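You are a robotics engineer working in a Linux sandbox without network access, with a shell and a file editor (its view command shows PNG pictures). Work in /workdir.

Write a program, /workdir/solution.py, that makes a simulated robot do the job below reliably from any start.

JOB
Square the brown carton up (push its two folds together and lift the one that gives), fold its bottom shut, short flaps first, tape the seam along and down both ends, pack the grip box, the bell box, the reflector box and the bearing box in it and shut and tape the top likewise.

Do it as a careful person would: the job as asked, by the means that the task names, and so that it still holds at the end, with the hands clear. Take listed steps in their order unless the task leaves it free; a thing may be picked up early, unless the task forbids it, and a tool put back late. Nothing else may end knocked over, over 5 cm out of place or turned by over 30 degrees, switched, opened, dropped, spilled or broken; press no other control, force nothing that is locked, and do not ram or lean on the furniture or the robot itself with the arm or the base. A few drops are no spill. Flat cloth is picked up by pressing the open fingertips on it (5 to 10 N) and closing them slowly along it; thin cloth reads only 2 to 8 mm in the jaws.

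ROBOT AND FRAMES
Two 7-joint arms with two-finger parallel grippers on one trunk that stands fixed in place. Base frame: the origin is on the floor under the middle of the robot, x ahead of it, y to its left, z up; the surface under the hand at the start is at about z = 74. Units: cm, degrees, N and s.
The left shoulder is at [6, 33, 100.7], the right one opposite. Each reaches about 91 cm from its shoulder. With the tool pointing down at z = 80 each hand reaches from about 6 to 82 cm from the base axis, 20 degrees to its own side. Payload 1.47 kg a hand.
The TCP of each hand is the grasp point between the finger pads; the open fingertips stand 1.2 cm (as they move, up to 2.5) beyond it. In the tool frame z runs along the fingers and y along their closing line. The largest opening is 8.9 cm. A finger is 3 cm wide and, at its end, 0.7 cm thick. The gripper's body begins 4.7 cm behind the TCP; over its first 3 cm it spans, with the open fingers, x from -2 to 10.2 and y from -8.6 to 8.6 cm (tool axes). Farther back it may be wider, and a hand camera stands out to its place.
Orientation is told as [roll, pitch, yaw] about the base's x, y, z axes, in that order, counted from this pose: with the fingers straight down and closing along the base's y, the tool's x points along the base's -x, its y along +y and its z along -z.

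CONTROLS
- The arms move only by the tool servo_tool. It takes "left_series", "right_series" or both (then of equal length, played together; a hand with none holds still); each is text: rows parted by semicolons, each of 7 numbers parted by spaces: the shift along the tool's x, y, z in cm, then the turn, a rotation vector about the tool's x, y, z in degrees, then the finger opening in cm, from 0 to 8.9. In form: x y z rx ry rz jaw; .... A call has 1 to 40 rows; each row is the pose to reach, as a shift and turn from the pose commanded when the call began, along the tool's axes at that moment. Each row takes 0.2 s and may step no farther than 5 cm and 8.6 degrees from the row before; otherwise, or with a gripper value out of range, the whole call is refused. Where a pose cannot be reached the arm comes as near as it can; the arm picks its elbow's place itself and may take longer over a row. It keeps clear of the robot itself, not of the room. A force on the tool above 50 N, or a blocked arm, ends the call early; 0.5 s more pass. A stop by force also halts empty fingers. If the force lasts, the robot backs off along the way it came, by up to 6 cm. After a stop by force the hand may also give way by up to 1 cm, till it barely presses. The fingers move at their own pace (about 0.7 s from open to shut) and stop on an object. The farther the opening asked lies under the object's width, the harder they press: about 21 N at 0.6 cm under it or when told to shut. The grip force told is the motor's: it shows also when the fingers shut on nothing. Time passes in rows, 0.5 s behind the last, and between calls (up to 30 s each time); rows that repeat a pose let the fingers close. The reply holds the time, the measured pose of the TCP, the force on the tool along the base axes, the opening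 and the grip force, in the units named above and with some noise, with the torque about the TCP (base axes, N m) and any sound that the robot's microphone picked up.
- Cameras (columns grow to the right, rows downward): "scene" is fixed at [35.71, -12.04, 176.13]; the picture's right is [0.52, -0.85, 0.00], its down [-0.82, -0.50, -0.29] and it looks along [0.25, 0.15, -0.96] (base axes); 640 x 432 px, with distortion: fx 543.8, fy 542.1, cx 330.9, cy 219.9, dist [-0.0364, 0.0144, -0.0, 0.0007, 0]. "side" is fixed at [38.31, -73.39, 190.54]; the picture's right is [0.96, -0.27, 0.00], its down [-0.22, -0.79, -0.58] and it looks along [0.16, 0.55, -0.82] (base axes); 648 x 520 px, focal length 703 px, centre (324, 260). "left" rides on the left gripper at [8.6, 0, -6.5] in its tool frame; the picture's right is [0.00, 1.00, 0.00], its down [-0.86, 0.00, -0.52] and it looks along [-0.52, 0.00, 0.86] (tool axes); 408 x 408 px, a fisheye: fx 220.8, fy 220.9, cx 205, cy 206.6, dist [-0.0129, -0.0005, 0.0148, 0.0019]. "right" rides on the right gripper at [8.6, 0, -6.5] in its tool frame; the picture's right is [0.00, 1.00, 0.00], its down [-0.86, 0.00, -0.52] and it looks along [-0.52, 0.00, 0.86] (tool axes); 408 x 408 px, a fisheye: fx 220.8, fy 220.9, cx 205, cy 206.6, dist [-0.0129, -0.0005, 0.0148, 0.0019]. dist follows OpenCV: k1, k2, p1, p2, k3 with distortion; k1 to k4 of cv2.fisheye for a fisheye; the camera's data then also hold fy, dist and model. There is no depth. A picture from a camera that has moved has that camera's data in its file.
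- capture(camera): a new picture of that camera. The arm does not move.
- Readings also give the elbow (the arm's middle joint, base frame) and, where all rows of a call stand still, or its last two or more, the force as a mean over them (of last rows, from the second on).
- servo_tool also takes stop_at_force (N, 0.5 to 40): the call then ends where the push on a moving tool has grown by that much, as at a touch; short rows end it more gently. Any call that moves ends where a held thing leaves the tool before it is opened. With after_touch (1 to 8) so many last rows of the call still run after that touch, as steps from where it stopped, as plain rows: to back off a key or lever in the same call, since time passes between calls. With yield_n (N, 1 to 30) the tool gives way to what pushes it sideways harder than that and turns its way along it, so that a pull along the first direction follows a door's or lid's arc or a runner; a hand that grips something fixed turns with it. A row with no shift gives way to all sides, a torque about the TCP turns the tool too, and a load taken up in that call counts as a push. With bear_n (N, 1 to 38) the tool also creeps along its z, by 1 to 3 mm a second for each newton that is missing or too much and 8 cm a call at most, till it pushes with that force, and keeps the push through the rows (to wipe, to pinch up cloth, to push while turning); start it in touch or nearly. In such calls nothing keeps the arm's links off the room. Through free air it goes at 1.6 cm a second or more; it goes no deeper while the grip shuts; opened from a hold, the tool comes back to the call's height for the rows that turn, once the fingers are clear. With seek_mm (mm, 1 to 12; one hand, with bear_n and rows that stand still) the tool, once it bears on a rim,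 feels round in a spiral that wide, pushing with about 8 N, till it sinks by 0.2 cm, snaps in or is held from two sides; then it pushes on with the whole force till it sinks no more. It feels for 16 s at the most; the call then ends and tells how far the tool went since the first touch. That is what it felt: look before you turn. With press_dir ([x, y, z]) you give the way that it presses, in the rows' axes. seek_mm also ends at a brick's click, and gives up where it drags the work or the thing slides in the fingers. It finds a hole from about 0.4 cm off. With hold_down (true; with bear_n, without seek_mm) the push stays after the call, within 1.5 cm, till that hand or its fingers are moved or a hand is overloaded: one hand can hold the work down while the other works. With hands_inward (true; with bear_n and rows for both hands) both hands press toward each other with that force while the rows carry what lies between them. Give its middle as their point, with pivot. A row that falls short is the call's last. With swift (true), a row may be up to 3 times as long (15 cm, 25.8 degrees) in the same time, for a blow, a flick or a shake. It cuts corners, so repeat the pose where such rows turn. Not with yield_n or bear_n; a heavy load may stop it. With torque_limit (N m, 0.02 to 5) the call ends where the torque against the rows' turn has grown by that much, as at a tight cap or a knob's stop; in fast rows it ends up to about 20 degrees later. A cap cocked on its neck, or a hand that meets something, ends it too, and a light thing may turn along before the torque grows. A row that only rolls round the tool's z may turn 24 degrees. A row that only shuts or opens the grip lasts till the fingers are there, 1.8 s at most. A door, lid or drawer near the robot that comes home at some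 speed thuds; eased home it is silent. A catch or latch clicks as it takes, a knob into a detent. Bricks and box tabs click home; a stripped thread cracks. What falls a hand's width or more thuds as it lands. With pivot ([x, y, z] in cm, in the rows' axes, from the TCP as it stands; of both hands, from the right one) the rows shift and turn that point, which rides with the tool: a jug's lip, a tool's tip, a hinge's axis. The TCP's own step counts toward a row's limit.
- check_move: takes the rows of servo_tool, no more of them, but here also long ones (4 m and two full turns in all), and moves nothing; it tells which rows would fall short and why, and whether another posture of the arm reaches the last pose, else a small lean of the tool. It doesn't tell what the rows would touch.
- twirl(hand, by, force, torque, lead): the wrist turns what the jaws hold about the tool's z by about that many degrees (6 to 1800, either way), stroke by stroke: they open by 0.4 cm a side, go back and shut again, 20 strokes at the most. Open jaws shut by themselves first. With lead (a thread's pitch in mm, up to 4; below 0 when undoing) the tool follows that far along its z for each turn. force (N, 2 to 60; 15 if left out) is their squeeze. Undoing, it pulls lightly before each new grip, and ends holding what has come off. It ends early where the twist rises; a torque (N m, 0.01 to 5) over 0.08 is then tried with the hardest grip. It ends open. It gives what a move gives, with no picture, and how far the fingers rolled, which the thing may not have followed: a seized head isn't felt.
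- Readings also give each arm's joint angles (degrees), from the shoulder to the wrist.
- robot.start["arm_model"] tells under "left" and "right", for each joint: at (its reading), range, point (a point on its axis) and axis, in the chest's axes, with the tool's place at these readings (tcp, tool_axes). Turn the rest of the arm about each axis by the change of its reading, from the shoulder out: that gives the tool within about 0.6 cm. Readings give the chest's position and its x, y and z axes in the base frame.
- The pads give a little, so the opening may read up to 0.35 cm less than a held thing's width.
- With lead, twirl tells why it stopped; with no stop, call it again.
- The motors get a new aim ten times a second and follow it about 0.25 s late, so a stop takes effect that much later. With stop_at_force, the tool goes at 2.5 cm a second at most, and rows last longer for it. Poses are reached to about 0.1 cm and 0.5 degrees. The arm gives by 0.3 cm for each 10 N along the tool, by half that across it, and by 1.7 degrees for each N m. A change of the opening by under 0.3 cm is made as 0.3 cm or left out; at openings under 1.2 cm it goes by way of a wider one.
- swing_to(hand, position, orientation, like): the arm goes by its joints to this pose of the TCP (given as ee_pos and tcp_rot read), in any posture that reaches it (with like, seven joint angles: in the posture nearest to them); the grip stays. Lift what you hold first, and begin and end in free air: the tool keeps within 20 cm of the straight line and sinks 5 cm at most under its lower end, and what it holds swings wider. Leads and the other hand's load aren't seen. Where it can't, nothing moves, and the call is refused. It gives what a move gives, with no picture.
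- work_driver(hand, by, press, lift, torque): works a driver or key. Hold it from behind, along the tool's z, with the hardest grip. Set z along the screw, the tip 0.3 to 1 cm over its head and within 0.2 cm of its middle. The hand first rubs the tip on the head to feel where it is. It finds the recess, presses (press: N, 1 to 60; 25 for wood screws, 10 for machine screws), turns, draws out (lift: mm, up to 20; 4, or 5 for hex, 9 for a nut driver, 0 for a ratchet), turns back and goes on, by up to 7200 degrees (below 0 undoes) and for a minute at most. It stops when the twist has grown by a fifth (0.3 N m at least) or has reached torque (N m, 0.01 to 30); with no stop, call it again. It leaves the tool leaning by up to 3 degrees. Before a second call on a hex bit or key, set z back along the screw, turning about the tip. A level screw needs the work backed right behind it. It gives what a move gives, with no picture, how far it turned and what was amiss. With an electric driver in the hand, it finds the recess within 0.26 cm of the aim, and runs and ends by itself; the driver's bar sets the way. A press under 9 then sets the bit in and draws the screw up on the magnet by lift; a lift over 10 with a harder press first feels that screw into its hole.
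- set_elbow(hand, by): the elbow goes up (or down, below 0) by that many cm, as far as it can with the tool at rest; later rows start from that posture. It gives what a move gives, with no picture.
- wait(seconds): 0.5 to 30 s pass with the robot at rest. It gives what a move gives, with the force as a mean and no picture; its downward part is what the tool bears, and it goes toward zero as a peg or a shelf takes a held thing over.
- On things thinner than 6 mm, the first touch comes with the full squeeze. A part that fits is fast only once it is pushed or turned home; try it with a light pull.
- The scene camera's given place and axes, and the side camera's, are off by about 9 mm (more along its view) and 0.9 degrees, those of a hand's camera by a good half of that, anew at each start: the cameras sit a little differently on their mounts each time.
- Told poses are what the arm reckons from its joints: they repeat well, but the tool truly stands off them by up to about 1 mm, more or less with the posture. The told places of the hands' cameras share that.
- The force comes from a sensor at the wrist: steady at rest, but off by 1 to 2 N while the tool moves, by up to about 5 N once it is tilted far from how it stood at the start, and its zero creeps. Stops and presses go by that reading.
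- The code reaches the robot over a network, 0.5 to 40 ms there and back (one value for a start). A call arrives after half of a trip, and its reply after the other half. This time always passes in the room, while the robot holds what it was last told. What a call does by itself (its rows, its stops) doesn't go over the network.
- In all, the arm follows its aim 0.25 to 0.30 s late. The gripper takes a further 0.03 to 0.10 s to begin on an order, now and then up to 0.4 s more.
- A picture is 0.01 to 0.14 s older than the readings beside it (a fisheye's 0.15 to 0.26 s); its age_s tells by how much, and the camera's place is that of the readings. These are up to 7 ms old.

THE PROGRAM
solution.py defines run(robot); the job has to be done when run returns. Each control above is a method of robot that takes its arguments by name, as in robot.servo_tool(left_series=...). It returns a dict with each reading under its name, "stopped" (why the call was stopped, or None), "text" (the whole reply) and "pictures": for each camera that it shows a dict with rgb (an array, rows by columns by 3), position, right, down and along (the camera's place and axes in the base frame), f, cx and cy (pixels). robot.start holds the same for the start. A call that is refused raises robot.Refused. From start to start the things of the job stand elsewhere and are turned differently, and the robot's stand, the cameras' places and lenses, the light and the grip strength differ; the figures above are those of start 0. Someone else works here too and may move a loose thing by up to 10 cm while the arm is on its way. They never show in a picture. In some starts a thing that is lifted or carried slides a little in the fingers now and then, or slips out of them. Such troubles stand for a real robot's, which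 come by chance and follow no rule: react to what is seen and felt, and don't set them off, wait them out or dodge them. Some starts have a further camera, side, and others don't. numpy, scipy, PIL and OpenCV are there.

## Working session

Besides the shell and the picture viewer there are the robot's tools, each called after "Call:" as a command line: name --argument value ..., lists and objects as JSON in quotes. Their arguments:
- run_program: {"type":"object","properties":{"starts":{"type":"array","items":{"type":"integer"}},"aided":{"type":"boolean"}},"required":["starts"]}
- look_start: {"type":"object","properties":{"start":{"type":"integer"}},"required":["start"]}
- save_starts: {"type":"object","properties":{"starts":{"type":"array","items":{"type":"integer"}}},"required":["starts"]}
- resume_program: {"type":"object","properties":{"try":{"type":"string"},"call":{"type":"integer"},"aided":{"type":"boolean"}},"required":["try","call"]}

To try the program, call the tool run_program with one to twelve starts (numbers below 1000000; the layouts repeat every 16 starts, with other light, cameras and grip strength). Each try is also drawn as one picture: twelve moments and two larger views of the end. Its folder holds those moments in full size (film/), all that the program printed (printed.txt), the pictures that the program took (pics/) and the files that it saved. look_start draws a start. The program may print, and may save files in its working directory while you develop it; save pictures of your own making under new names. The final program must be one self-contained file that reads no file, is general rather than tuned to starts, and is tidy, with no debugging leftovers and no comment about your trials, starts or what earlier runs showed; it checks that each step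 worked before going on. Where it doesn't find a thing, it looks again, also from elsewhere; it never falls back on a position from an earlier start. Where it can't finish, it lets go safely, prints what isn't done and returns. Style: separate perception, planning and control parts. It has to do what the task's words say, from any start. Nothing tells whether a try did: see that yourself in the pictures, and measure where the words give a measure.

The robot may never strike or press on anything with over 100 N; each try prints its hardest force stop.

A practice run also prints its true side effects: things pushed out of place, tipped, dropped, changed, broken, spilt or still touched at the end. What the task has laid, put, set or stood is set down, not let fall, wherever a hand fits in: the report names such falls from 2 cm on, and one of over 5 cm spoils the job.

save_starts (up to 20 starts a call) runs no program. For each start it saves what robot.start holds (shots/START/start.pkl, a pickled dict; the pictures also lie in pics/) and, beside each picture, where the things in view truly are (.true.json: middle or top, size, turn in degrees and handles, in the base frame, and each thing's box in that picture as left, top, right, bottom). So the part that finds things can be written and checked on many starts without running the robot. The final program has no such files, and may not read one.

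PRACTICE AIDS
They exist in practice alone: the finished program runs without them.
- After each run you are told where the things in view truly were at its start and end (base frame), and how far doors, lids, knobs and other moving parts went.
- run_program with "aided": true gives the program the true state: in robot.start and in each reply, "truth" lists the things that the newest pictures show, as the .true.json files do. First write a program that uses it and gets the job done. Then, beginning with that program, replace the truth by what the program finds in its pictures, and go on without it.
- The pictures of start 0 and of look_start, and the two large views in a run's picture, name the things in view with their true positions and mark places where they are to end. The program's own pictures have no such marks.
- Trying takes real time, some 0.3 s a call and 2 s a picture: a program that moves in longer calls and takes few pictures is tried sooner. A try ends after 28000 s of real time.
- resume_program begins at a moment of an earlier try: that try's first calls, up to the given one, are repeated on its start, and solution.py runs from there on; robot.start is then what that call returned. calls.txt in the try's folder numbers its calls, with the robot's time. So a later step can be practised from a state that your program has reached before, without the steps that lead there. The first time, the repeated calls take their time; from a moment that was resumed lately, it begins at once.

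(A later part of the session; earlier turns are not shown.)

```bash
cd /workdir/dev/src; cat i_job.py z_dev.py
```

```text
# ======================================================================================
# The job
# ======================================================================================

class Job:
    """The steps of the job. Each is repeated, after a new look at the carton, until its test holds."""

    def __init__(self, robot):
        self.arms = Arms(robot)
        self.eyes = Eyes(self.arms)
        self.bench = self.planner = self.carton = self.work_spot = self.gun_home = None
        self.guesses, self.pictures = (), ()
        self.spots, self.handled, self.inside = {}, [], {}
        self.slides, self.openings = 0, itertools.cycle(((-0.1, 32), (-0.15, 34), (0.05, 34), (-0.35, 34)))
        self.ends_taped = {'bottom': set(), 'top': set()}

    def steps(self):
        """Each step as its name, its test, its action and how often it may be tried."""
        def folded(carton):
            return min(carton.left_flap, carton.right_flap) > 25

        def shutting(end):
            return [(f'fold the short {end} flaps', lambda carton: carton.short_flaps > 0, self.fold_short_flaps, 5),
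                    (f'fold the long {end} flaps', folded, self.fold_long_flaps, 6),
                    (f'tape the {end}', lambda _: self.is_taped(end), lambda: self.tape(end), 9)]

        bottom, top = shutting('bottom'), shutting('top')
        return [('find the things', lambda carton: carton is not None, self.survey, 3),
                ('square the carton up', lambda carton: carton.corner > 82, self.square_up, 12),
                ('stand the carton up', lambda carton: carton.attitude is STANDING, self.stand_up, 3),
                bottom[0], ('turn the carton lengthwise', self.is_at_work_spot, self.move_to_work_spot, 4), *bottom[1:],
                ('turn the carton over', lambda carton: carton.lower_flaps > 0, self.turn_over, 7),
                ('spread the top flaps', lambda carton: carton.is_flared, self.flare, 5),
                *[(f'pack the {box.name}', lambda _, box=box: self.is_packed(box), lambda box=box: self.pack(box), 8)
                  for box in BOXES],
                *top]

    def run(self):
        steps = self.steps()
        for n, (name, *step) in enumerate(steps):
            if DEV.skip(self, n, name): continue  #DEV
            try:
                self.achieve(name, *step)
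            except Failed as why:
                print(f'Stopped: {why}. Not done: {", ".join(name for name, *_ in steps[n:])}.')
                break
        else:
            print('The carton is packed and taped.')
        self.arms.withdraw()

    def achieve(self, name, test, action, tries):
        """Tries the action till the test holds; a carton that has strayed from its work spot is brought back first."""
        for attempt in range(tries):
            if test(self.observe()):
                return
            strayed = self.work_spot and not self.gun_home and self.carton.spot.apart(self.work_spot) > 5
            try:
                (self.move_to_work_spot if strayed and attempt % 3 < 2 else action)()
            except Failed as why:
                print(f'Trying to {name}: {why}.')
                DEV.failed(self)  #DEV
                self.arms.withdraw()
        if not test(self.observe()):
            raise Failed(f'could not {name}')

    def observe(self):
        """The carton; it is looked for anew after each action that may have changed it, and so is the gun."""
        if self.guesses:
            self.carton, self.pictures = self.eyes.find_carton(self.guesses)
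            if self.carton.is_flared and self.handled:
                self.inside = self.eyes.look_inside(self.carton, self.handled)
            self.guesses = ()
        if self.gun_home and self.find_gun().facing(self.gun_home.yaw, 360).apart(self.gun_home) < 3.5:
            self.gun_home = None
        return self.carton

    def approach(self, plan, *outcomes):
        """Brings the hands over the carton for a plan, after which it may be as in one of the outcomes."""
        self.guesses = (self.carton,)
        paths = paths_of(plan)
        self.arms.enter(paths)
        self.confirm_carton(paths)
        self.arms.tare(*paths)
        self.guesses = (*outcomes, self.carton)

    def confirm_carton(self, hands):
        return self.eyes.confirm(hands, self.carton.spot, lambda pictures: fit_carton(pictures, self.carton))

    def survey(self):
        for pictures in self.eyes.overviews():
            fit = fit_carton(pictures, FLAT_CARTON.at(Spot(60, -15, 90)), 35, 90)
            print('  survey', fit)  #DEV
            if fit.is_sure(0.4):
                break
        else:
            raise Failed('the carton is not found')
        carton, pictures = self.eyes.calibrate(FLAT_CARTON.at(fit.spot.facing(90)), pictures)
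        self.bench = Bench(pictures[:2], carton.spot)
        self.planner = Planner(self.arms.models, self.bench)
        self.spots = {'tape gun': Spot(55, -45, 0), **{box.name: Spot(62, 15, 0) for box in BOXES}}
        self.find_gun(pictures[1:2])
        for box in BOXES:
            self.find_box(box, pictures[:1] + pictures[2:5])
        self.bench.note_tray(np.median([self.spots[box.name] for box in BOXES], 0))
        self.carton = carton
        DEV.carton(carton, None, pictures[:2])  #DEV

    def locate(self, name, hand, fit_in, pictures):
        """Finds a thing in these pictures, if any are given, or else in new ones, and notes its spot."""
        fit = pictures and fit_in(pictures, 30)
        if fit: print('  survey', name, np.round(fit.values, 1), round(fit.share, 2), fit.count, DEV.true(name))  #DEV
        if not (fit and fit.is_sure(0.5)):
            fit = self.eyes.find(name, hand, self.spots[name], fit_in)
        self.spots[name] = fit.spot
        return fit

    def find_gun(self, pictures=()):
        near = self.spots['tape gun']
        spot = self.locate('tape gun', 'right', lambda shots, reach: fit_gun(shots, near, reach, 180), pictures).spot
        self.bench.note_gun(spot)
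        return spot

    def find_box(self, box, pictures=()):
        """The box, with its size as it now lies, and its spot."""
        near = self.spots[box.name]
        fit = self.locate(box.name, 'left', lambda shots, reach: fit_box(shots, box, near, reach=reach), pictures)
        box = box._replace(size=fit.values[3:])
        self.bench.note_box(box, fit.spot)
        return box, fit.spot

    def square_up(self):
        if self.carton.corner > 15:
            return self.overbend()
        goal = self.planner.opening_spot(self.carton.spot, 1.5 * 2 ** self.slides)
        return self.open_up(*next(self.openings)) if goal == self.carton.spot else self.slide(goal)

    def slide(self, goal):
        plan = self.planner.choose(slide_plans(self.carton.spot, goal), HERE)
        self.approach(plan, self.carton.at(goal))
        self.slides += 1
        self.drag(plan, 9)

    def drag(self, plan, force):
        """Presses the fingertips on a thing and slides it over the table."""
        arms, hands = self.arms, list(plan['press'])
        arms.feel_in(plan['near'])
        arms.move(0.5, rest=3, **plan['press'])
        shifts = arms.press(force, dict.fromkeys(hands, -Z), 2.0, 0.035)
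        lag = {hand: arms.lag(hand) for hand in hands}
        arms.move(0.8, rest=2, **offset(plan['slide'], shifts))
        print('    slid', arms.load('left'), arms.load('right'), *[arms.lag(h) - lag[h] for h in hands])  #DEV
        arms.move(0.3, rest=2, **{hand: shifted(arms.aim[hand], level(arms.lag(hand) - lag[hand])) for hand in hands})
        arms.move(1.5, **plan['away'])

    def open_up(self, rise, force):
        """Pushes the folds together with that force and lifts one; rise sets how high the fingers take it."""
        spot, arms = self.carton.spot, self.arms
        plan = self.planner.choose([opening_plan(rise)], spot)
        half_open = spot.point(X * (FOLD - OPENING_SHIFT - LONG / 2 - SHORT / 2 * cos(30)))
        self.approach(plan, self.carton._replace(x=half_open[0], y=half_open[1], corner=30))
        arms.move(**plan['near'])
        arms.feel_in(plan['down'], 9)
        arms.move(0.3, rest=3, **plan['push'])
        shifts = arms.press(force, {hand: -SIDE[hand] * heading(spot.yaw) for hand in HANDS}, 3.0)
        squeeze = 1.0 + np.linalg.norm(shifts['left'] - shifts['right']) / 2
        arms.move(rest=2, **plan_at(spot, opening_plan(rise, squeeze))['give'])
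        print('    gave', rise, force, arms.load('left'), arms.load('right'))  #DEV
        if np.linalg.norm(arms.load('right')) > 7.8:
            arms.move(**plan['undo'])
            arms.move(0.5, **plan['down'])
            raise Failed('the fold does not give')
        if np.linalg.norm(arms.load('right')) < 1.5:
            raise Failed('the fingers have slipped off the fold')
        arms.move(**plan['raise'])
        print('    raised', arms.load('left'), arms.load('right'))  #DEV
        arms.move(**plan['ease'])
        arms.move(**plan['away'])

    def overbend(self):
        carton, arms = self.carton, self.arms
        fold = LONG / 2 + SHORT / 2 * cos(carton.corner)
        plan = self.planner.choose([overbend_plan(fold, carton.corner)], carton.spot)
        square = carton.spot.point(X * (fold - LONG / 2))
        self.approach(plan, carton._replace(x=square[0], y=square[1], corner=90))
        arms.move(**plan['near'])
        arms.feel_in(plan['down'], 9)
        for stage in ('raise', 'leave', 'bend'):
            arms.move(1.5, **plan[stage])
            print('   ', stage, arms.load('left'), arms.load('right'))  #DEV
        arms.wait(15)
        arms.move(**plan['ease'])
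        arms.move(**plan['away'])

    def squeeze(self, plans, spot, outcome):
        """Squeezes the carton between both hands, moves it and sets it down."""
        left, right = (self.planner.choose(options, spot) for options in plans)
        plan, arms = {name: left[name] | right[name] for name in left}, self.arms
        self.approach(plan, outcome)
        arms.feel_in(plan['near'])
        arms.move(0.4, rest=3, **plan['squeeze'])
        print('    squeeze', arms.load('left'), arms.load('right'))  #DEV
        if np.linalg.norm(arms.load('left') - arms.load('right')) < 4:
            arms.move(**plan['near'])
            raise Failed('the carton is not between the hands')
        arms.move(1.5, **plan['turn'])
        print('    turned', arms.load('left'), arms.load('right'))  #DEV
        arms.move(0.25, rest=1, **plan['lower'])
        arms.move(0.5, **plan['loose'])
        arms.move(**plan['away'])

    def stand_up(self):
        self.squeeze(stand_up_plans(), self.carton.spot, self.carton._replace(attitude=STANDING, corner=90))

    def turn_over(self):
        carton = self.carton
        if carton.attitude is STANDING:
            outcome = carton.with_flaps(90, 90)._replace(attitude=ON_END)
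        else:
            outcome = carton.with_flaps(0, 0)._replace(attitude=STANDING, lower_flaps=90)
        self.squeeze(flip_plans(carton.attitude), carton.spot, outcome)

    def bend_flaps(self, plans, outcome, hold, jam=None):
        """Bends two flaps, holds them there so that they take a set, and lets them come back."""
        plan, arms = self.planner.choose(plans, self.carton.spot), self.arms
        self.approach(plan, outcome)
        arms.feel_in(plan['near'])
        jammed = arms.move(rest=2, touch=jam, **plan['fold'])
        print('    folded', jammed, arms.load('left'), arms.load('right'))  #DEV
        if jammed:
            arms.move(1.0, **plan['near'])
            arms.move(**plan['over'])
            return False
        arms.wait(hold)
        arms.move(**plan['ease'])
        arms.move(**plan['away'])
        return True

    def fold_short_flaps(self):
        self.bend_flaps(short_flap_plans(self.carton.middle), self.carton._replace(short_flaps=88), 20)

    def fold_long_flaps(self):
        carton = self.carton
        plans = long_flap_plans(carton.middle, min(carton.left_flap, carton.right_flap, 0))
        if not self.bend_flaps(plans, carton.with_flaps(88, 50), 15, jam=14):
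            print('The long flaps catch on the short ones, which are bent down again.')
            self.observe()
            self.fold_short_flaps()

    def flare(self):
        self.bend_flaps(flare_plans(self.carton.middle), self.carton.with_flaps(0, -FLARE), 10)

    def is_at_work_spot(self, carton):
        return self.work_spot is not None and carton.spot.apart(self.work_spot) < 2.5

    def haul(self, plan):
        """Shuts the right hand on a thing and slides it over the table."""
        arms = self.arms
        arms.feel_in(plan['down'])
        arms.grip(right=0.0)
        print('    pinch', arms.width('right'))  #DEV
        try:
            if arms.width('right') < 0.15:
                raise Failed('there is nothing between the fingers')
            if arms.move(1.0, 4, rest=2, touch=12, **plan['slide']):
                raise Failed('something is in the way')
        finally:
            arms.grip(right=plan['down']['right'][0].jaw)
        arms.move(**plan['away'])

    def move_to_work_spot(self):
        """Brings the carton to the spot where it is taped and packed, by an open flap or else by its walls."""
        carton, planner = self.carton, self.planner
        self.work_spot = self.work_spot or planner.work_spot(carton.spot, self.spots)
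        way = planner.way(carton.spot, self.work_spot, rectangle(LONG + 1, SHORT + 1), 3)
        if carton.right_flap < 10:
            plan = planner.choose(carton_haul_plans(carton, way), HERE)
            self.approach(plan, carton.at(self.work_spot))
            self.haul(plan)
        else:
            self.squeeze(carry_plans(carton, way), HERE, carton.at(self.work_spot))

    def return_gun(self):
        """Slides the gun back to the spot from which it was taken."""
        plan = self.planner.gun_return(self.spots['tape gun'], self.gun_home, self.carton)
        self.guesses = (self.carton,)
        self.arms.enter(paths_of(plan))
        self.arms.tare('right')
        return self.drag(plan, 12) if 'press' in plan else self.haul(plan)

    def is_taped(self, end):
        if len(self.ends_taped[end]) == 2: print('  cover', seam_cover(self.pictures, self.carton)); DEV.ends(self)  #DEV
        return not self.gun_home and len(self.ends_taped[end]) == 2 and seam_cover(self.pictures, self.carton) > 0.85

    def tape(self, end):
        if self.gun_home:
            return self.return_gun()
        carton, planner, arms = self.carton, self.planner, self.arms
        spot, top = carton.spot, top_of(carton.middle)
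        gun_spot, plans = self.find_gun(), tape_plans(top)
        choice = planner.rank(plans, spot, held=HELD_GUN, ignore=['tape gun'])
        plan, last_pitch = plan_at(spot, plans[choice]), LAST_PITCHES[choice]
        taking = planner.taking(gun_spot, carton, plan)
        second_hold = planner.choose(second_hold_plans(top), spot)
        first_hold = planner.choose(first_hold_plans(top), spot, then=[second_hold])
        self.guesses = (carton,)
        arms.park()
        arms.turn_for('left', paths_of(first_hold, second_hold)['left'])
        arms.enter(paths_of(taking, plan))
        self.eyes.confirm(['right'], gun_spot, lambda pictures: fit_gun(pictures, gun_spot), 360)
        arms.tare('right')
        gun, self.gun_home = TapeGun(arms, self.eyes, taking), gun_spot
        try:
            gun.take()
            arms.move(4.5, 8, rest=2, **first_hold['over'])
            self.confirm_carton(['left'])
            gun.weigh(plan['beside']['right'], (last_pitch, FIRST_PITCH))
            self.guesses = (carton.with_flaps(90, 90), carton)
            self.draw_tape(gun, plan, tape_track(top, last_pitch), first_hold, second_hold)
        except Failed:
            with contextlib.suppress(Failed):
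                gun.back_off()
            arms.withdraw(['left'])
            raise
        finally:
            self.ends_taped[end] |= gun.ends_taped
            gun.put_back()

    def draw_tape(self, gun, plan, track, first_hold, second_hold):
        """Draws the gun along the track; the left hand holds the carton first ahead of it and then behind it."""
        spot, (first, seam, edge, last) = self.carton.spot, track
        self.hold_down(first_hold)
        gun.check_hold()
        gun.move(plan['near']['right'])
        gun.roll(spot, first)
        self.let_up(first_hold)
        gun.roll(spot, seam)
        self.hold_down(second_hold)
        gun.glide(spot, edge)
        gun.roll(spot, last)
        gun.move(plan['away']['right'], 1.0)
        self.let_up(second_hold)

    def hold_down(self, plan):
        arms = self.arms
        arms.move(4.5, 8, rest=2, **plan['over'])
        arms.tare('left')
        arms.move(**plan['near'])
        if arms.move(0.5, rest=3, touch=30, **plan['press']):
            raise Failed('the long flaps do not go down')
        arms.press(15, {'left': -Z}, 1.5)

    def let_up(self, plan):
        self.arms.move(1.0, **plan['near'])
        self.arms.move(**plan['away'])
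        self.arms.park(['left'])

    def is_packed(self, box):
        home = SLOTS[box.name].home
        return box.name in self.inside and (not home or self.inside[box.name].centre[0] / home > 0.9)

    def pack(self, box):
        return self.push(box) if box.name in self.inside else self.bring(box)

    def bring(self, usual):
        """Picks a box up and sets it down in the carton; if that fails, it is set down where it was."""
        self.guesses = (self.carton,)
        arms, (box, spot) = self.arms, self.find_box(usual)
        pick, put = self.planner.packing(box, spot, self.inside.values(), self.carton)
        arms.enter(paths_of(pick, plan_at(self.carton.spot, put)))
        seen = self.eyes.confirm(['left'], spot, lambda pictures: fit_box(pictures, box, spot),
                                 90 if box.size[0] == box.size[1] else 180)
        pick = {name: offset(stage, {'left': seen.centre - spot.centre}) for name, stage in pick.items()}
        arms.move(**pick['near'])
        arms.feel_in(pick['down'])
        try:
            arms.grip(left=0.0)
            self.check_grip(box)
            self.handled += [usual] * all(other is not usual for other in self.handled)
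            arms.move(2.0, **pick['lift'])
            self.check_grip(box)
            arms.move(rest=2, **plan_at(self.carton.spot, put)['above'])
            self.check_grip(box)
            put = plan_at(self.confirm_carton(['left']), put)
            self.lower(box, put)
        except Failed:
            if arms.width('left') > 1 and arms.pose('left').p[2] > TABLE + 12:
                arms.move(left=pick['lift']['left'][::-1])
                arms.move(1.0, touch=4, left=shifted(pick['lift']['left'][0], -3.5 * Z))
            arms.grip(left=pick['down']['left'][0].jaw)
            raise
        arms.grip(left=put['rise']['left'][0].jaw)
        self.bench.forget(box.name)
        arms.move(1.0, **put['rise'])
        arms.move(2.0, **put['away'])

    def check_grip(self, box):
        print('    width', self.arms.width('left'))  #DEV
        if abs(self.arms.width('left') - box.size[1]) > 0.6:
            raise Failed('it is not between the fingers')

    def lower(self, box, put):
        """Lowers the held box till it is felt to stand on the carton's floor."""
        arms = self.arms
        try:
            arms.move(2.0, **put['inside'])
            arms.move(1.0, touch=4, **offset(put['set'], {'left': -0.8 * Z}))
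            print('    set', arms.pose('left').p - put['set']['left'][0].p)  #DEV
            self.check_grip(box)
            if arms.pose('left').p[2] > put['set']['left'][0].p[2] + 1.9:
                raise Failed('it met something on its way down')
        except Failed:
            arms.move(2.0, **put['above'])
            raise

    def push(self, box):
        arms, plans = self.arms, push_plans(self.inside[box.name], SLOTS[box.name].home)
        plan = self.planner.choose(plans, self.carton.spot, ignore=self.bench.layers)
        self.approach(plan)
        arms.move(2.0, **plan['near'])
        arms.feel_in(plan['down'])
        arms.move(0.6, touch=6, **plan['push'])
        arms.move(1.5, **plan['away'])


def run(robot):
    DEV.begin(robot)  #DEV
    Job(robot).run()


import pickle, zlib, base64, time, os, traceback
np.set_printoptions(precision=2, suppress=True, linewidth=170)
RESUME = None
STOP = 99
ENDS = 0
class Dev:
    def begin(s, robot):
        s.robot, s.calls, s.T, s.n, s.ns, s.ncart = robot, 0, {}, 0, 0, 0
        s.blob = pickle.loads(zlib.decompress(base64.b64decode(RESUME))) if RESUME else None
        if s.blob:
            s.calls = s.blob['calls']
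            for k, v in s.blob['start'].items():
                if k not in robot.start: robot.start[k] = v
        s.start = {k: robot.start[k] for k in ('arm_model', 'chest position', 'chest axes')}
        s.take(robot.start)
        for name in ('servo_tool', 'swing_to', 'capture', 'wait', 'check_move'):
            def wrapped(f=getattr(robot, name), **k):
                s.calls += 1
                if s.calls > 1500: raise SystemError('call budget')
                r = f(**k); s.take(r); return r
            setattr(robot, name, wrapped)
    def take(s, r):
        for t in r.get('truth') or []: s.T[t['name']] = t
        s.clock = r.get('clock', getattr(s, 'clock', 0))
    def true(s, name):
        t = s.T.get(name) or s.T.get('red ' + name)
        return '' if not t else f"TRUE {t.get('handles', [t.get('centre')])[0]} {t.get('yaw')} tilt {t.get('tilt')}"
    def shot(s, hand, data, eyes):
        s.last = {**data, 'rgb': np.asarray(data['rgb'])}
        s.ns += 1
        ok, png = cv2.imencode('.png', s.last['rgb'][..., ::-1])
        pickle.dump((s.calls, hand, {**s.last, 'rgb': png}, eyes.mounts[hand].copy(), eyes.arms.pose(hand)[:], list(s.T.values())), open('shots.pkl', 'ab'))
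    def carton(s, guess, fit, pictures):
        c = guess if fit is None else Carton(*fit.values, *guess[6:])
        ims = []
        for P in pictures:
            im = np.clip(P.rgb * 120, 0, 255).astype(np.uint8)[..., ::-1].copy(); blocks = c.blocks()
            keep, px, n = outline(P, blocks, edge_marks(blocks, 0.7)); off = colour_edges(P, CARTON_TINT, px, n, 4)
            for p, o in zip(px, off): cv2.circle(im, tuple(np.round(p).astype(int).tolist()), 1, (0, 255, 0) if abs(o) < 1.3 else (255, 0, 255), -1)
            ims.append(im[:320])
        cv2.imwrite(f'fit_{s.calls:04d}.jpg', np.hstack(ims))
        i = s.T.get('brown carton inside')
        if i: print('     TRUE', i.get('top') or i.get('centre'), i.get('yaw'), ' '.join(f"{''.join(w[0] for w in k.split()[2:])}={t['now']:.0f}" for k, t in sorted(s.T.items()) if k.startswith('brown') and 'now' in t))
    def gun(s, arms):
        t = s.T.get('red tape gun')
        if not t: return ''
        h = arms.pose('right'); A = h.R @ GRASP.R.T; o = h.p - A @ GRASP.p
        a, b = (vec(*t['handles'][0]) - o) @ A, (vec(*t['centre']) - o) @ A
        return f'TRUE handle {a} centre {b} pitch {-math.degrees(math.atan2(b[2] - a[2], b[0] - a[0])):.1f}'
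    def roller(s, gun, spot):
        h = gun.arms.pose('right'); A = h.R @ GRASP.R.T; o = h.p - A @ GRASP.p
        return 'at ' + str((h.p + A @ (gun.slip[:3] + rot(Y, gun.slip[3]) @ (ROLLER - GRASP.p)) - spot.centre) @ rot(Z, spot.yaw))
    def failed(s, job):
        import sys
        print('     in', ' > '.join(f'{f.name}:{f.lineno}' for f in traceback.extract_tb(sys.exc_info()[2])[1:]), 'call', s.calls)
        s.robot.capture(camera='scene')
    def local(s, name):
        t, i = s.T.get(name), s.T.get('brown carton inside')
        if not (t and i): return ''
        return f"TRUE {(vec(*t['centre']) - vec(*(i.get('top') or i.get('centre')))) @ rot(Z, wrap(i['yaw'], 180) + 180)} tilt {t.get('tilt')}"
    def ends(s, job):
        if not ENDS or getattr(s, 'ends_at', None) == job.carton[:3]: return
        s.ends_at = job.carton[:3]; c = job.carton; top = top_of(c.middle)
        R = leaning(X, 12, -X)
        job.eyes.look(left=c.spot.pose(Pose(vec(-18, -2, top + 15) - R @ CAMERA_IN_TOOL, R, 8.8)))
        job.eyes.look(left=c.spot.pose(view_pose(vec(22, -10, top + 14), vec(8, 0, top - 2), Z)))
    def skip(s, job, n, name):
        if s.blob and n < s.blob['n']: return True
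        if s.blob and n == s.blob['n']:
            b = s.blob; tup = lambda c: c and Carton(*c[:8], {0: STANDING, 1: LYING, 2: ON_END}[c[8]])
            job.carton, job.guesses = tup(b['carton']), tuple(map(tup, b['guesses']))
            job.spots = {k: Spot(*v) for k, v in b['spots'].items()}; job.ends_taped = b.get('ends', job.ends_taped); job.handled = [x for x in BOXES if x.name in b.get('handled', ())]; job.inside = {k: Block(*v) for k, v in b.get('inside', {}).items()}
            job.eyes.casts = b.get('casts', {})
            job.work_spot = b['work'] and Spot(*b['work'])
            for h in HANDS: job.eyes.mounts[h][:] = b['mounts'][h]; job.arms.aim[h] = Pose(*b['aim'][h])
            job.bench = Bench.__new__(Bench); B = job.bench
            B.ground = np.dstack([np.moveaxis(np.indices(B.SIZE), 0, -1) * B.CELL + B.CORNER, np.full(B.SIZE, TABLE)])
            B.edge, B.coloured, B.layers = b['edge'], b['coloured'], {}
            for k, (h, m) in b['layers'].items(): B._lay(k, h, m, 1)
            job.planner = Planner(job.arms.models, B)
        if n >= STOP: return True
        print(f'=== {n} {name}: call {s.calls} clock {s.clock} cpu {time.process_time():.0f}')
        if job.bench:
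            tup = lambda c: c and (*c[:8], 0 if c.attitude is STANDING else 1 if c.attitude is LYING else 2)
            B = job.bench
            b = dict(n=n, calls=s.calls, start=s.start, carton=tup(job.carton), guesses=[tup(g) for g in job.guesses],
                     spots={k: v[:] for k, v in job.spots.items()}, ends=job.ends_taped, handled=[x.name for x in job.handled], inside={k: v[:] for k, v in job.inside.items()}, work=job.work_spot and job.work_spot[:],
                     mounts=job.eyes.mounts, casts=job.eyes.casts, aim={h: a[:] for h, a in job.arms.aim.items()}, edge=B.edge, coloured=B.coloured,
                     layers={k: (h, d <= 0) for k, (h, d) in B.layers.items()})
            open(f'state_{n:02d}.txt', 'wb').write(base64.b64encode(zlib.compress(pickle.dumps(b))))
            if n == 1 and hasattr(B, 'rgb'):
                im = np.clip(B.rgb * 120, 0, 255).astype(np.uint8)[..., ::-1].copy()
                for k, (h, d) in B.layers.items():
                    cs = cv2.findContours((d <= 0).astype(np.uint8), cv2.RETR_EXTERNAL, cv2.CHAIN_APPROX_NONE)[0]
                    cv2.drawContours(im, cs, -1, {'board': (255, 0, 0), 'other things': (255, 0, 255), 'tray': (0, 255, 255)}.get(k, (0, 255, 0)), 1)
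                im[int((B.edge - B.CORNER[0]) / B.CELL)] = (0, 0, 255)
                cv2.imwrite('bench.png', im[::-1, ::-1])
        return False
DEV = Dev()
import builtins
def print(*a, **k):
    if not hasattr(DEV, 'robot'): return builtins.print(*a, **k)
    with open('log.txt', 'a') as f: builtins.print(*a, **k, file=f)
    if str(a[0]).startswith(('Trying', 'Stopped', 'The ')): builtins.print(str(a[0])[:160])
```

```bash
cd /workdir/dev/src; cat f_rig.py g_eyes.py h_gun.py
```

```text
# ======================================================================================
# Control: moving the arms
# ======================================================================================

GIVE = 0.08


def is_harmless(why):
    """Whether a move may go on after it has ended early for this reason."""
    short = re.search(r'short by ([\d.]+) cm and ([\d.]+) degrees', why)
    return 'left the tool' in why or bool(short and float(short[1]) < 1.2 and float(short[2]) < 7)


class Arms:
    """Moves the two hands through poses given in the base frame and keeps their latest readings."""

    def __init__(self, robot):
        self.robot, self.state = robot, robot.start
        self.models = {hand: ArmModel(hand, robot.start) for hand in HANDS}
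        self.aim = {hand: self.pose(hand) for hand in HANDS}
        self.zero = {hand: self.force(hand) for hand in HANDS}
        self.sounds = []

    def pose(self, hand):
        R = Rotation.from_euler('xyz', self.state[hand + '_tcp_rot'], degrees=True).as_matrix() @ TOOL_DOWN
        return Pose(vec(*self.state[hand + '_ee_pos']), R, min(8.8, max(0.0, self.width(hand))))

    def width(self, hand):
        return self.state[hand + '_gripper_width']

    def force(self, hand):
        return vec(*self.state[hand + '_wrist_force'])

    def tare(self, *hands):
        self.zero.update({hand: self.force(hand) for hand in hands})

    def load(self, hand):
        """The force on a hand since it was last tared."""
        return self.force(hand) - self.zero[hand]

    def lag(self, hand):
        """How far the load holds a hand back from its aim."""
        return self.aim[hand].p - self.pose(hand).p

    def _take(self, reply):
        self.state = reply
        for line in reply['text'].splitlines():
            if line.startswith('heard:'):
                self.sounds += [word.strip() for word in line[len('heard:'):].split(',')]

    def _call(self, rows, touch):
        """One servo_tool call; a hand without rows is told to keep its aim, and so its push."""
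        count = max(map(len, rows.values()))
        series = {}
        for hand, start in self.aim.items():
            numbers = [(*(start.R.T @ (row.p - start.p)), *turn_between(start.R, row.R), row.jaw)
                       for row in rows.get(hand, [start] * count)]
            series[hand + '_series'] = '; '.join(' '.join(f'{v:.4f}' for v in row) for row in numbers)
        self._take(self.robot.servo_tool(**series, **({'stop_at_force': touch} if touch else {})))
        short = [line for line in self.state['text'].splitlines() if 'out of reach' in line]
        why = self.state['stopped'] or (short[0] if short else None)
        self.aim.update({hand: path[-1] for hand, path in rows.items()})
        if why:
            print('    stop:', why[:200], *([[self.state[h + '_joint angles'] for h in HANDS]] if short or 'limit' in why else []))  #DEV
            self.aim.update({hand: self.pose(hand)._replace(jaw=self.aim[hand].jaw)
                             for hand in (HANDS if self.state['stopped'] else rows)})
        return why

    def move(self, stride=3.0, twist=7.0, rest=0, touch=None, **poses):
        """Moves each named hand in straight lines through its poses, then rests for some rows.

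        With touch, it stops where the push has grown by so many newtons and returns True.
        """
        poses = {hand: [path] if isinstance(path, Pose) else list(path) for hand, path in poses.items()}
        poses = {hand: [self.models[hand].within_reach(pose, -0.6) for pose in path] for hand, path in poses.items()}
        rows = {hand: path + path[-1:] * rest for hand, path in between(self.aim, poses, stride, twist).items()}
        ends = self.aim | {hand: path[-1] for hand, path in poses.items()}
        for _ in range(40):
            if not any(rows.values()):
                return False
            why = self._call({hand: path[:40] for hand, path in rows.items()}, touch)
            if why and 'as much as was asked' in why:
                return True
            if why and not is_harmless(why):
                raise Failed(why)
            done = max(1, int(re.search(r'row (\d+)', why)[1])) if why else 40
            rows = {hand: path[done:] for hand, path in rows.items()}
            if self.state['stopped']:
                count = max(1, *map(len, rows.values()))
                rows = {hand: rows.get(hand) or [end] * count for hand, end in ends.items()}
            if why:
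                rows = between(self.aim, rows, stride, twist)
        raise Failed('a hand does not get to where it is sent')

    def feel_in(self, stage, touch=6.0):
        """Goes through a stage in which nothing ought to be met."""
        if self.move(stride=1.0, rest=1, touch=touch, **stage):
            raise Failed('a hand met something on its way in')

    def press(self, force, ways, limit, give=GIVE):
        """Moves each hand along its way until it pushes with that force; gives the shift of each."""
        gone = dict.fromkeys(ways, 0.0)
        for _ in range(12):
            lack = {hand: force + self.load(hand) @ way for hand, way in ways.items()}
            print('    press', force, np.round(list(lack.values()), 1), np.round(list(gone.values()), 2))  #DEV
            if max(map(abs, lack.values())) < 0.8 + 0.08 * force:
                return {hand: gone[hand] * way for hand, way in ways.items()}
            step = {hand: np.clip(lack[hand] * give, -0.6, 0.6) for hand in ways}
            gone = {hand: gone[hand] + step[hand] for hand in ways}
            if max(map(abs, gone.values())) > limit:
                break
            self.move(0.3, rest=3, **{hand: shifted(self.aim[hand], step[hand] * way) for hand, way in ways.items()})
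        raise Failed('the hands do not feel what they should press on')

    def grip(self, **jaws):
        self.move(rest=4, **{hand: self.aim[hand]._replace(jaw=jaw) for hand, jaw in jaws.items()})

    def wait(self, seconds):
        """Lets time pass; both hands keep their push."""
        self.move(rest=round(seconds / 0.2), **self.aim)

    def park(self, hands=HANDS):
        goals = {hand: parked(hand, self.aim[hand]) for hand in hands}
        if any(span(self.aim[hand], goal, 2, 8) > 1 for hand, goal in goals.items()):
            self.move(4.5, 8, **goals)

    def turn_for(self, hand, path):
        """Turns a parked hand to the path's first orientation, in a posture that lasts through the path."""
        first = parked(hand, path[0])
        joints, _ = self.models[hand].posture(path, self.state[hand + '_joint angles'])
        if self.models[hand].debug[-1] > 2: print('    POSTURE', hand, self.models[hand].debug)  #DEV
        angles = Rotation.from_matrix(first.R @ TOOL_DOWN.T).as_euler('xyz', degrees=True)
        for _ in range(2):
            try:
                self._take(self.robot.swing_to(hand=hand, position=first.p.round(3).tolist(),
                                               orientation=angles.round(3).tolist(), like=joints.round(1).tolist()))
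            except self.robot.Refused as refusal:
                print('    SWING REFUSED', refusal)  #DEV
                self.move(4.5, 8, **{hand: first})
            else:
                reached = self.pose(hand) if self.state['stopped'] else first
                self.aim[hand] = reached._replace(jaw=self.aim[hand].jaw)
                return

    def enter(self, paths, busy=()):
        """Brings the hands to the start of their paths by way of the parking places; busy hands stay."""
        self.park([hand for hand in HANDS if hand not in busy])
        for hand, path in paths.items():
            self.turn_for(hand, path)
        self.move(4.5, 8, rest=2, **{hand: path[0] for hand, path in paths.items()})

    def withdraw(self, hands=HANDS):
        """Draws empty hands back along their fingers and up, wherever they were left."""
        low = [hand for hand in hands if self.aim[hand].p[2] < TABLE + 27]
        for shift in (lambda aim: -2.5 * aim.R[:, 2], lambda aim: Z * max(0, TABLE + 28 - aim.p[2])):
            for hand in low:
                with contextlib.suppress(Failed):
                    self.move(1.5, touch=15, **{hand: shifted(self.aim[hand], shift(self.aim[hand]))})
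        for hand in hands:
            with contextlib.suppress(Failed):
                self.park([hand])


# ======================================================================================
# Control: looking
# ======================================================================================

class Eyes:
    """Takes pictures with the hands' cameras, from one place after another till a thing is found."""

    def __init__(self, arms):
        self.arms = arms
        self.mounts, self.casts = {hand: np.zeros(6) for hand in HANDS}, {}

    def picture(self, hand):
        data = self.arms.robot.capture(camera=hand)['pictures'][hand]
        DEV.shot(hand, data, self)  #DEV
        picture = Picture(data, self.mounts[hand], self.casts.get(hand))
        self.casts[hand] = picture.cast
        return picture

    def look(self, **poses):
        self.arms.enter({hand: [self.arms.models[hand].within_reach(pose)] for hand, pose in poses.items()})
        return [self.picture(hand) for hand in poses]

    def look_round(self, target, hands, first=()):
        """Pictures of a place, each time from elsewhere."""
        for angle, out, up in (*first, (125, 20, 28), (150, 24, 38), (95, 18, 42)):
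            yield self.look(**{hand: view_pose(target + out * heading(angle * SIDE[hand]) + up * Z, target, Z)
                               for hand in hands})

    def overviews(self):
        """Pictures of the whole table, each time from elsewhere."""
        for ahead, up, aside in ((52, 46, 0), (45, 52, 10), (50, 50, -10)):
            yield self.look(**{hand: view_pose(vec(ahead, y + aside, TABLE + up), vec(58, y + aside, TABLE), X)
                               for hand, y in (('left', 10), ('right', -36))})

    def calibrate(self, carton, pictures):
        """Finds how the cameras sit on the hands, from pictures of the flat carton with the wrists turned."""
        target = carton.spot.point(TABLE * Z)
        for hand, model in self.arms.models.items():
            toward = unit(level(target - model.shoulder))
            back = np.clip(np.linalg.norm(level(target - model.shoulder)) - 56, 0, 30)
            poses = [view_pose(target - toward * (back + more) + aside * np.cross(Z, toward) + up * Z, target,
                               rot(Z, turn) @ toward)
                     for turn, more, aside, up in ((-65, 6, 8, 30), (0, 0, 0, 26), (65, 10, -8, 38))]
            self.arms.enter({hand: [model.within_reach(pose) for pose in poses]})
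            for pose in poses:
                self.arms.move(4.5, 8, rest=2, **{hand: model.within_reach(pose)})
                pictures = pictures + [self.picture(hand)]
        fit = fit_outline(pictures, carton.shape, CARTON_TINT, carton[:3], [3, 3, 10], list(self.mounts.values()))
        print('  calibrated', fit, self.mounts)  #DEV
        if not fit.is_sure(0.8):
            for mount in self.mounts.values():
                mount[:] = 0
            raise Failed('the pictures of the carton do not agree')
        return carton.at(fit.spot), pictures

    def find_carton(self, guesses):
        """The carton as it is now, starting from the guess that suits best, and the pictures that show it."""
        target = guesses[0].spot.point(Z * guesses[0].blocks()[0].centre[2])
        for n, pictures in enumerate(self.look_round(target, HANDS)):
            fits = [fit_carton(pictures, guess, 12 + 6 * n, 36 + 27 * n) for guess in guesses]
            fit = best_fit(fits)
            guess = next(guess for guess, other in zip(guesses, fits) if other is fit)
            print('  carton', *[f'{np.round(f.values, 1)} {f.share:.2f} {f.count}' for f in fits], sep='\n     ')  #DEV
            DEV.carton(guess, fit, pictures)  #DEV
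            if fit.is_sure(0.7 - 0.075 * n):
                return Carton(*fit.values, *guess[6:]).facing(np.mean([each.yaw for each in guesses])), pictures
        raise Failed('the carton is not found')

    def find(self, name, hand, near, fit_in):
        """The fit of a small thing; fit_in(pictures, reach) looks for it."""
        pictures = []
        for n, more in enumerate(self.look_round(near.point(Z * (TABLE + 2)), [hand], [(170, 6, 30)])):
            pictures = pictures[-1:] + more
            fit = fit_in(pictures, 12 + 10 * n)
            print('  find', name, np.round(fit.values, 1), round(fit.share, 2), fit.count, DEV.true(name))  #DEV
            if fit.is_sure(0.6):
                return fit
        raise Failed(f'the {name} is not found')

    def look_inside(self, carton, boxes):
        """Those of the boxes that lie in the open carton, as blocks in its frame."""
        inside = {}
        for aside in (0, 3, -3):
            pictures = self.look(left=carton.spot.pose(shifted(inside_view(), aside * X)))
            fit = fit_carton(pictures, carton)
            spot = fit.spot.facing(carton.yaw) if fit.is_sure(0.7) else carton.spot
            for box in [box for box in boxes if box.name not in inside]:
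                fit = fit_box(pictures, box, spot._replace(yaw=spot.yaw + 90), CARTON_FLOOR, 9)
                x, y, _ = (fit.spot.centre - spot.centre) @ rot(Z, spot.yaw)
                print('  inside', box.name, np.round([x, y, wrap(fit.spot.yaw - spot.yaw - 90, 180)], 1), fit.values[3:], round(fit.share, 2), fit.count, DEV.local(box.name))  #DEV
                if fit.is_sure(0.5) and abs(x) < LONG / 2 and abs(y) < SHORT / 2:
                    inside[box.name], = box_blocks(x, y, fit.spot.yaw - spot.yaw, *fit.values[3:], floor=CARTON_FLOOR)
            if len(inside) == len(boxes):
                break
        return inside

    def confirm(self, hands, spot, fit_in, period=180, leeway=1.5):
        """Makes sure, from where the hands now are, that a thing has not been moved; gives its spot as seen."""
        fit = fit_in([self.picture(hand) for hand in hands])
        print('  confirm', np.round(np.subtract(fit.spot.facing(spot.yaw, period), spot), 1), round(fit.share, 2), fit.count)  #DEV
        seen = fit.spot.facing(spot.yaw, period) if fit.is_sure(0.6) else spot
        if spot.apart(seen) > leeway:
            raise Failed('it has been moved')
        return seen


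# ======================================================================================
# Control: the tape gun
# ======================================================================================

class TapeGun:
    """Takes the tape gun with the right hand, rolls it along a track and lays it down where it was."""

    STICKS_AT = 4.4

    def __init__(self, arms, eyes, plan):
        self.arms, self.eyes, self.plan = arms, eyes, plan
        self.slip, self.way_back = np.zeros(4), []
        self.zeros, self.pitch, self.shift = {}, FIRST_PITCH, np.zeros(3)
        self.ends_taped = set()

    @property
    def is_held(self):
        return self.arms.aim['right'].jaw == 0 and -0.6 < self.arms.width('right') - HANDLE_WIDTH < 1.5

    def gauge(self, leeway=0.0):
        """Measures how the gun lies between the pads; a slide of less than leeway is passed over."""
        if self.is_held:
            with contextlib.suppress(Failed):
                slip = slip_fit(self.eyes.picture('right'), self.arms.pose('right'), GRASP) * [1, 0, 1, 1]
                print('  slip', np.round(slip, 2), DEV.gun(self.arms))  #DEV
                if np.abs((slip - self.slip) * [1, 1, 0.5, 0.15]).max() >= leeway:
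                    self.slip = slip

    def check_hold(self, leeway=0.0):
        self.gauge(leeway)
        if not self.is_held:
            raise Failed('the tape gun has slipped out of the hand')
        if abs(self.slip[0]) > 1.6 or abs(self.slip[3]) > 10:
            raise Failed('the tape gun slides between the fingers')

    def move(self, poses, stride=2.0, twist=5.0, **options):
        """Moves the hand so that the gun comes where it would with no slip at these poses."""
        return self.arms.move(stride, twist, right=[slipped(pose, self.slip) for pose in poses], **options)

    def take(self):
        self.arms.move(**self.plan['near'])
        self.arms.feel_in(self.plan['down'])
        self.arms.grip(right=0.0)
        if not self.is_held:
            raise Failed('the handle is not between the fingers')
        self.way_back = self.plan['away']['right']
        self.move(self.plan['tip']['right'] + self.way_back, rest=2)
        self.check_hold()

    def back_off(self):
        """Takes the roller off the carton, first the way that it is pushed and then up."""
        if self.is_held and self.zeros:
            load = level(self._load())
            off = shifted(self.arms.aim['right'], 2.5 * load / max(np.linalg.norm(load), 4))
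            self.arms.move(1.5, right=[off, shifted(off, (12 + self.slip[0]) * Z)])

    def put_back(self):
        for pose in self.way_back:
            if self.is_held:
                self.move([pose], 3.0, 7.0, rest=2)
                self.gauge()
        if self.is_held and self.way_back:
            self.lay_down()
        if self.arms.aim['right'].jaw == 0:
            self.arms.grip(right=5.0)
        self.arms.move(1.5, right=shifted(self.arms.aim['right'], -12 * self.arms.aim['right'].R[:, 2]))

    def lay_down(self):
        """Sets the roller on the table and tips the gun down; if it is met too early, this begins higher up."""
        poses = self.plan['tip']['right'][::-1]
        for rise in (0, 2, 5, 9):
            rises = np.linspace(rise, rise / 6, len(poses))
            if not self.move([shifted(pose, up * Z) for pose, up in zip(poses, rises)], 1.0, rest=2, touch=14):
                break
        print('  laid', rise, self.arms.load('right'))  #DEV

    def weigh(self, poses, pitches):
        """Reads the force in free air at each pitch, since the sensor's zero changes with it."""
        self.way_back = poses[:1] + self.way_back
        for pose, pitch in zip(poses, pitches):
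            self.move([pose], rest=4)
            self.zeros[pitch] = self.arms.force('right')

    def _load(self):
        pitches = sorted(self.zeros)
        return self.arms.force('right') - [np.interp(self.pitch, pitches, part)
                                           for part in zip(*map(self.zeros.get, pitches))]

    def glide(self, spot, stations, stride=0.3):
        """Moves through the stations with the push that each asks for, without feeling for it."""
        self.pitch = stations[-1].pitch
        self.move([spot.pose(roller_pose(centre + self.shift - roller_give(pitch) @ normal * push, pitch))
                   for centre, normal, pitch, push in stations], stride, 3.0, rest=3)

    def bear_on(self, spot, station):
        """Goes to a station and bears on the carton there; where the roller is held back by an edge, it climbs."""
        normal = station.normal
        for _ in range(8):
            self.glide(spot, [station], 0.7)
            load = self._load() @ rot(Z, spot.yaw)
            felt, drag = max(load @ normal, np.linalg.norm(load[::2]) - 1.2), load @ np.cross(normal, Y)
            print('    roll', np.round(station.centre[::2], 1), round(station.pitch), 'F', np.round(load, 1), 'n %.1f' % felt, 'shift', np.round(self.shift[::2], 2), 'w', self.arms.width('right'), self.arms.sounds.count('rip'), 'L', np.round(self.arms.load('left'), 1), DEV.roller(self, spot))  #DEV
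            if np.abs(self.shift).max() > 2 or np.linalg.norm(load) > 16 or not self.is_held:
                raise Failed('the roller does not meet the carton where it should')
            if drag > 3.5 and normal[2] > 0.5:
                self.shift += 0.2 * Z
                continue
            lack = np.clip(station.push - felt, -3, 3)
            self.shift -= normal * 0.7 * lack * (normal @ roller_give(station.pitch) @ normal)
            if felt > self.STICKS_AT:
                return
        raise Failed('the roller does not press on the carton')

    def roll(self, spot, stations):
        """Rolls through the stations, going on from each only when the roller presses hard enough there.

        An end of the carton counts as taped when tape is heard to come off the roll there.
        """
        self.shift += 0.3 * level(stations[0].normal)
        for station in stations:
            heard = self.arms.sounds.count('rip')
            self.check_hold(0.45)
            self.bear_on(spot, station)
            if abs(station.normal[0]) == 1 and self.arms.sounds.count('rip') > heard:
                self.ends_taped.add(station.normal[0])
        self.shift *= Z
```

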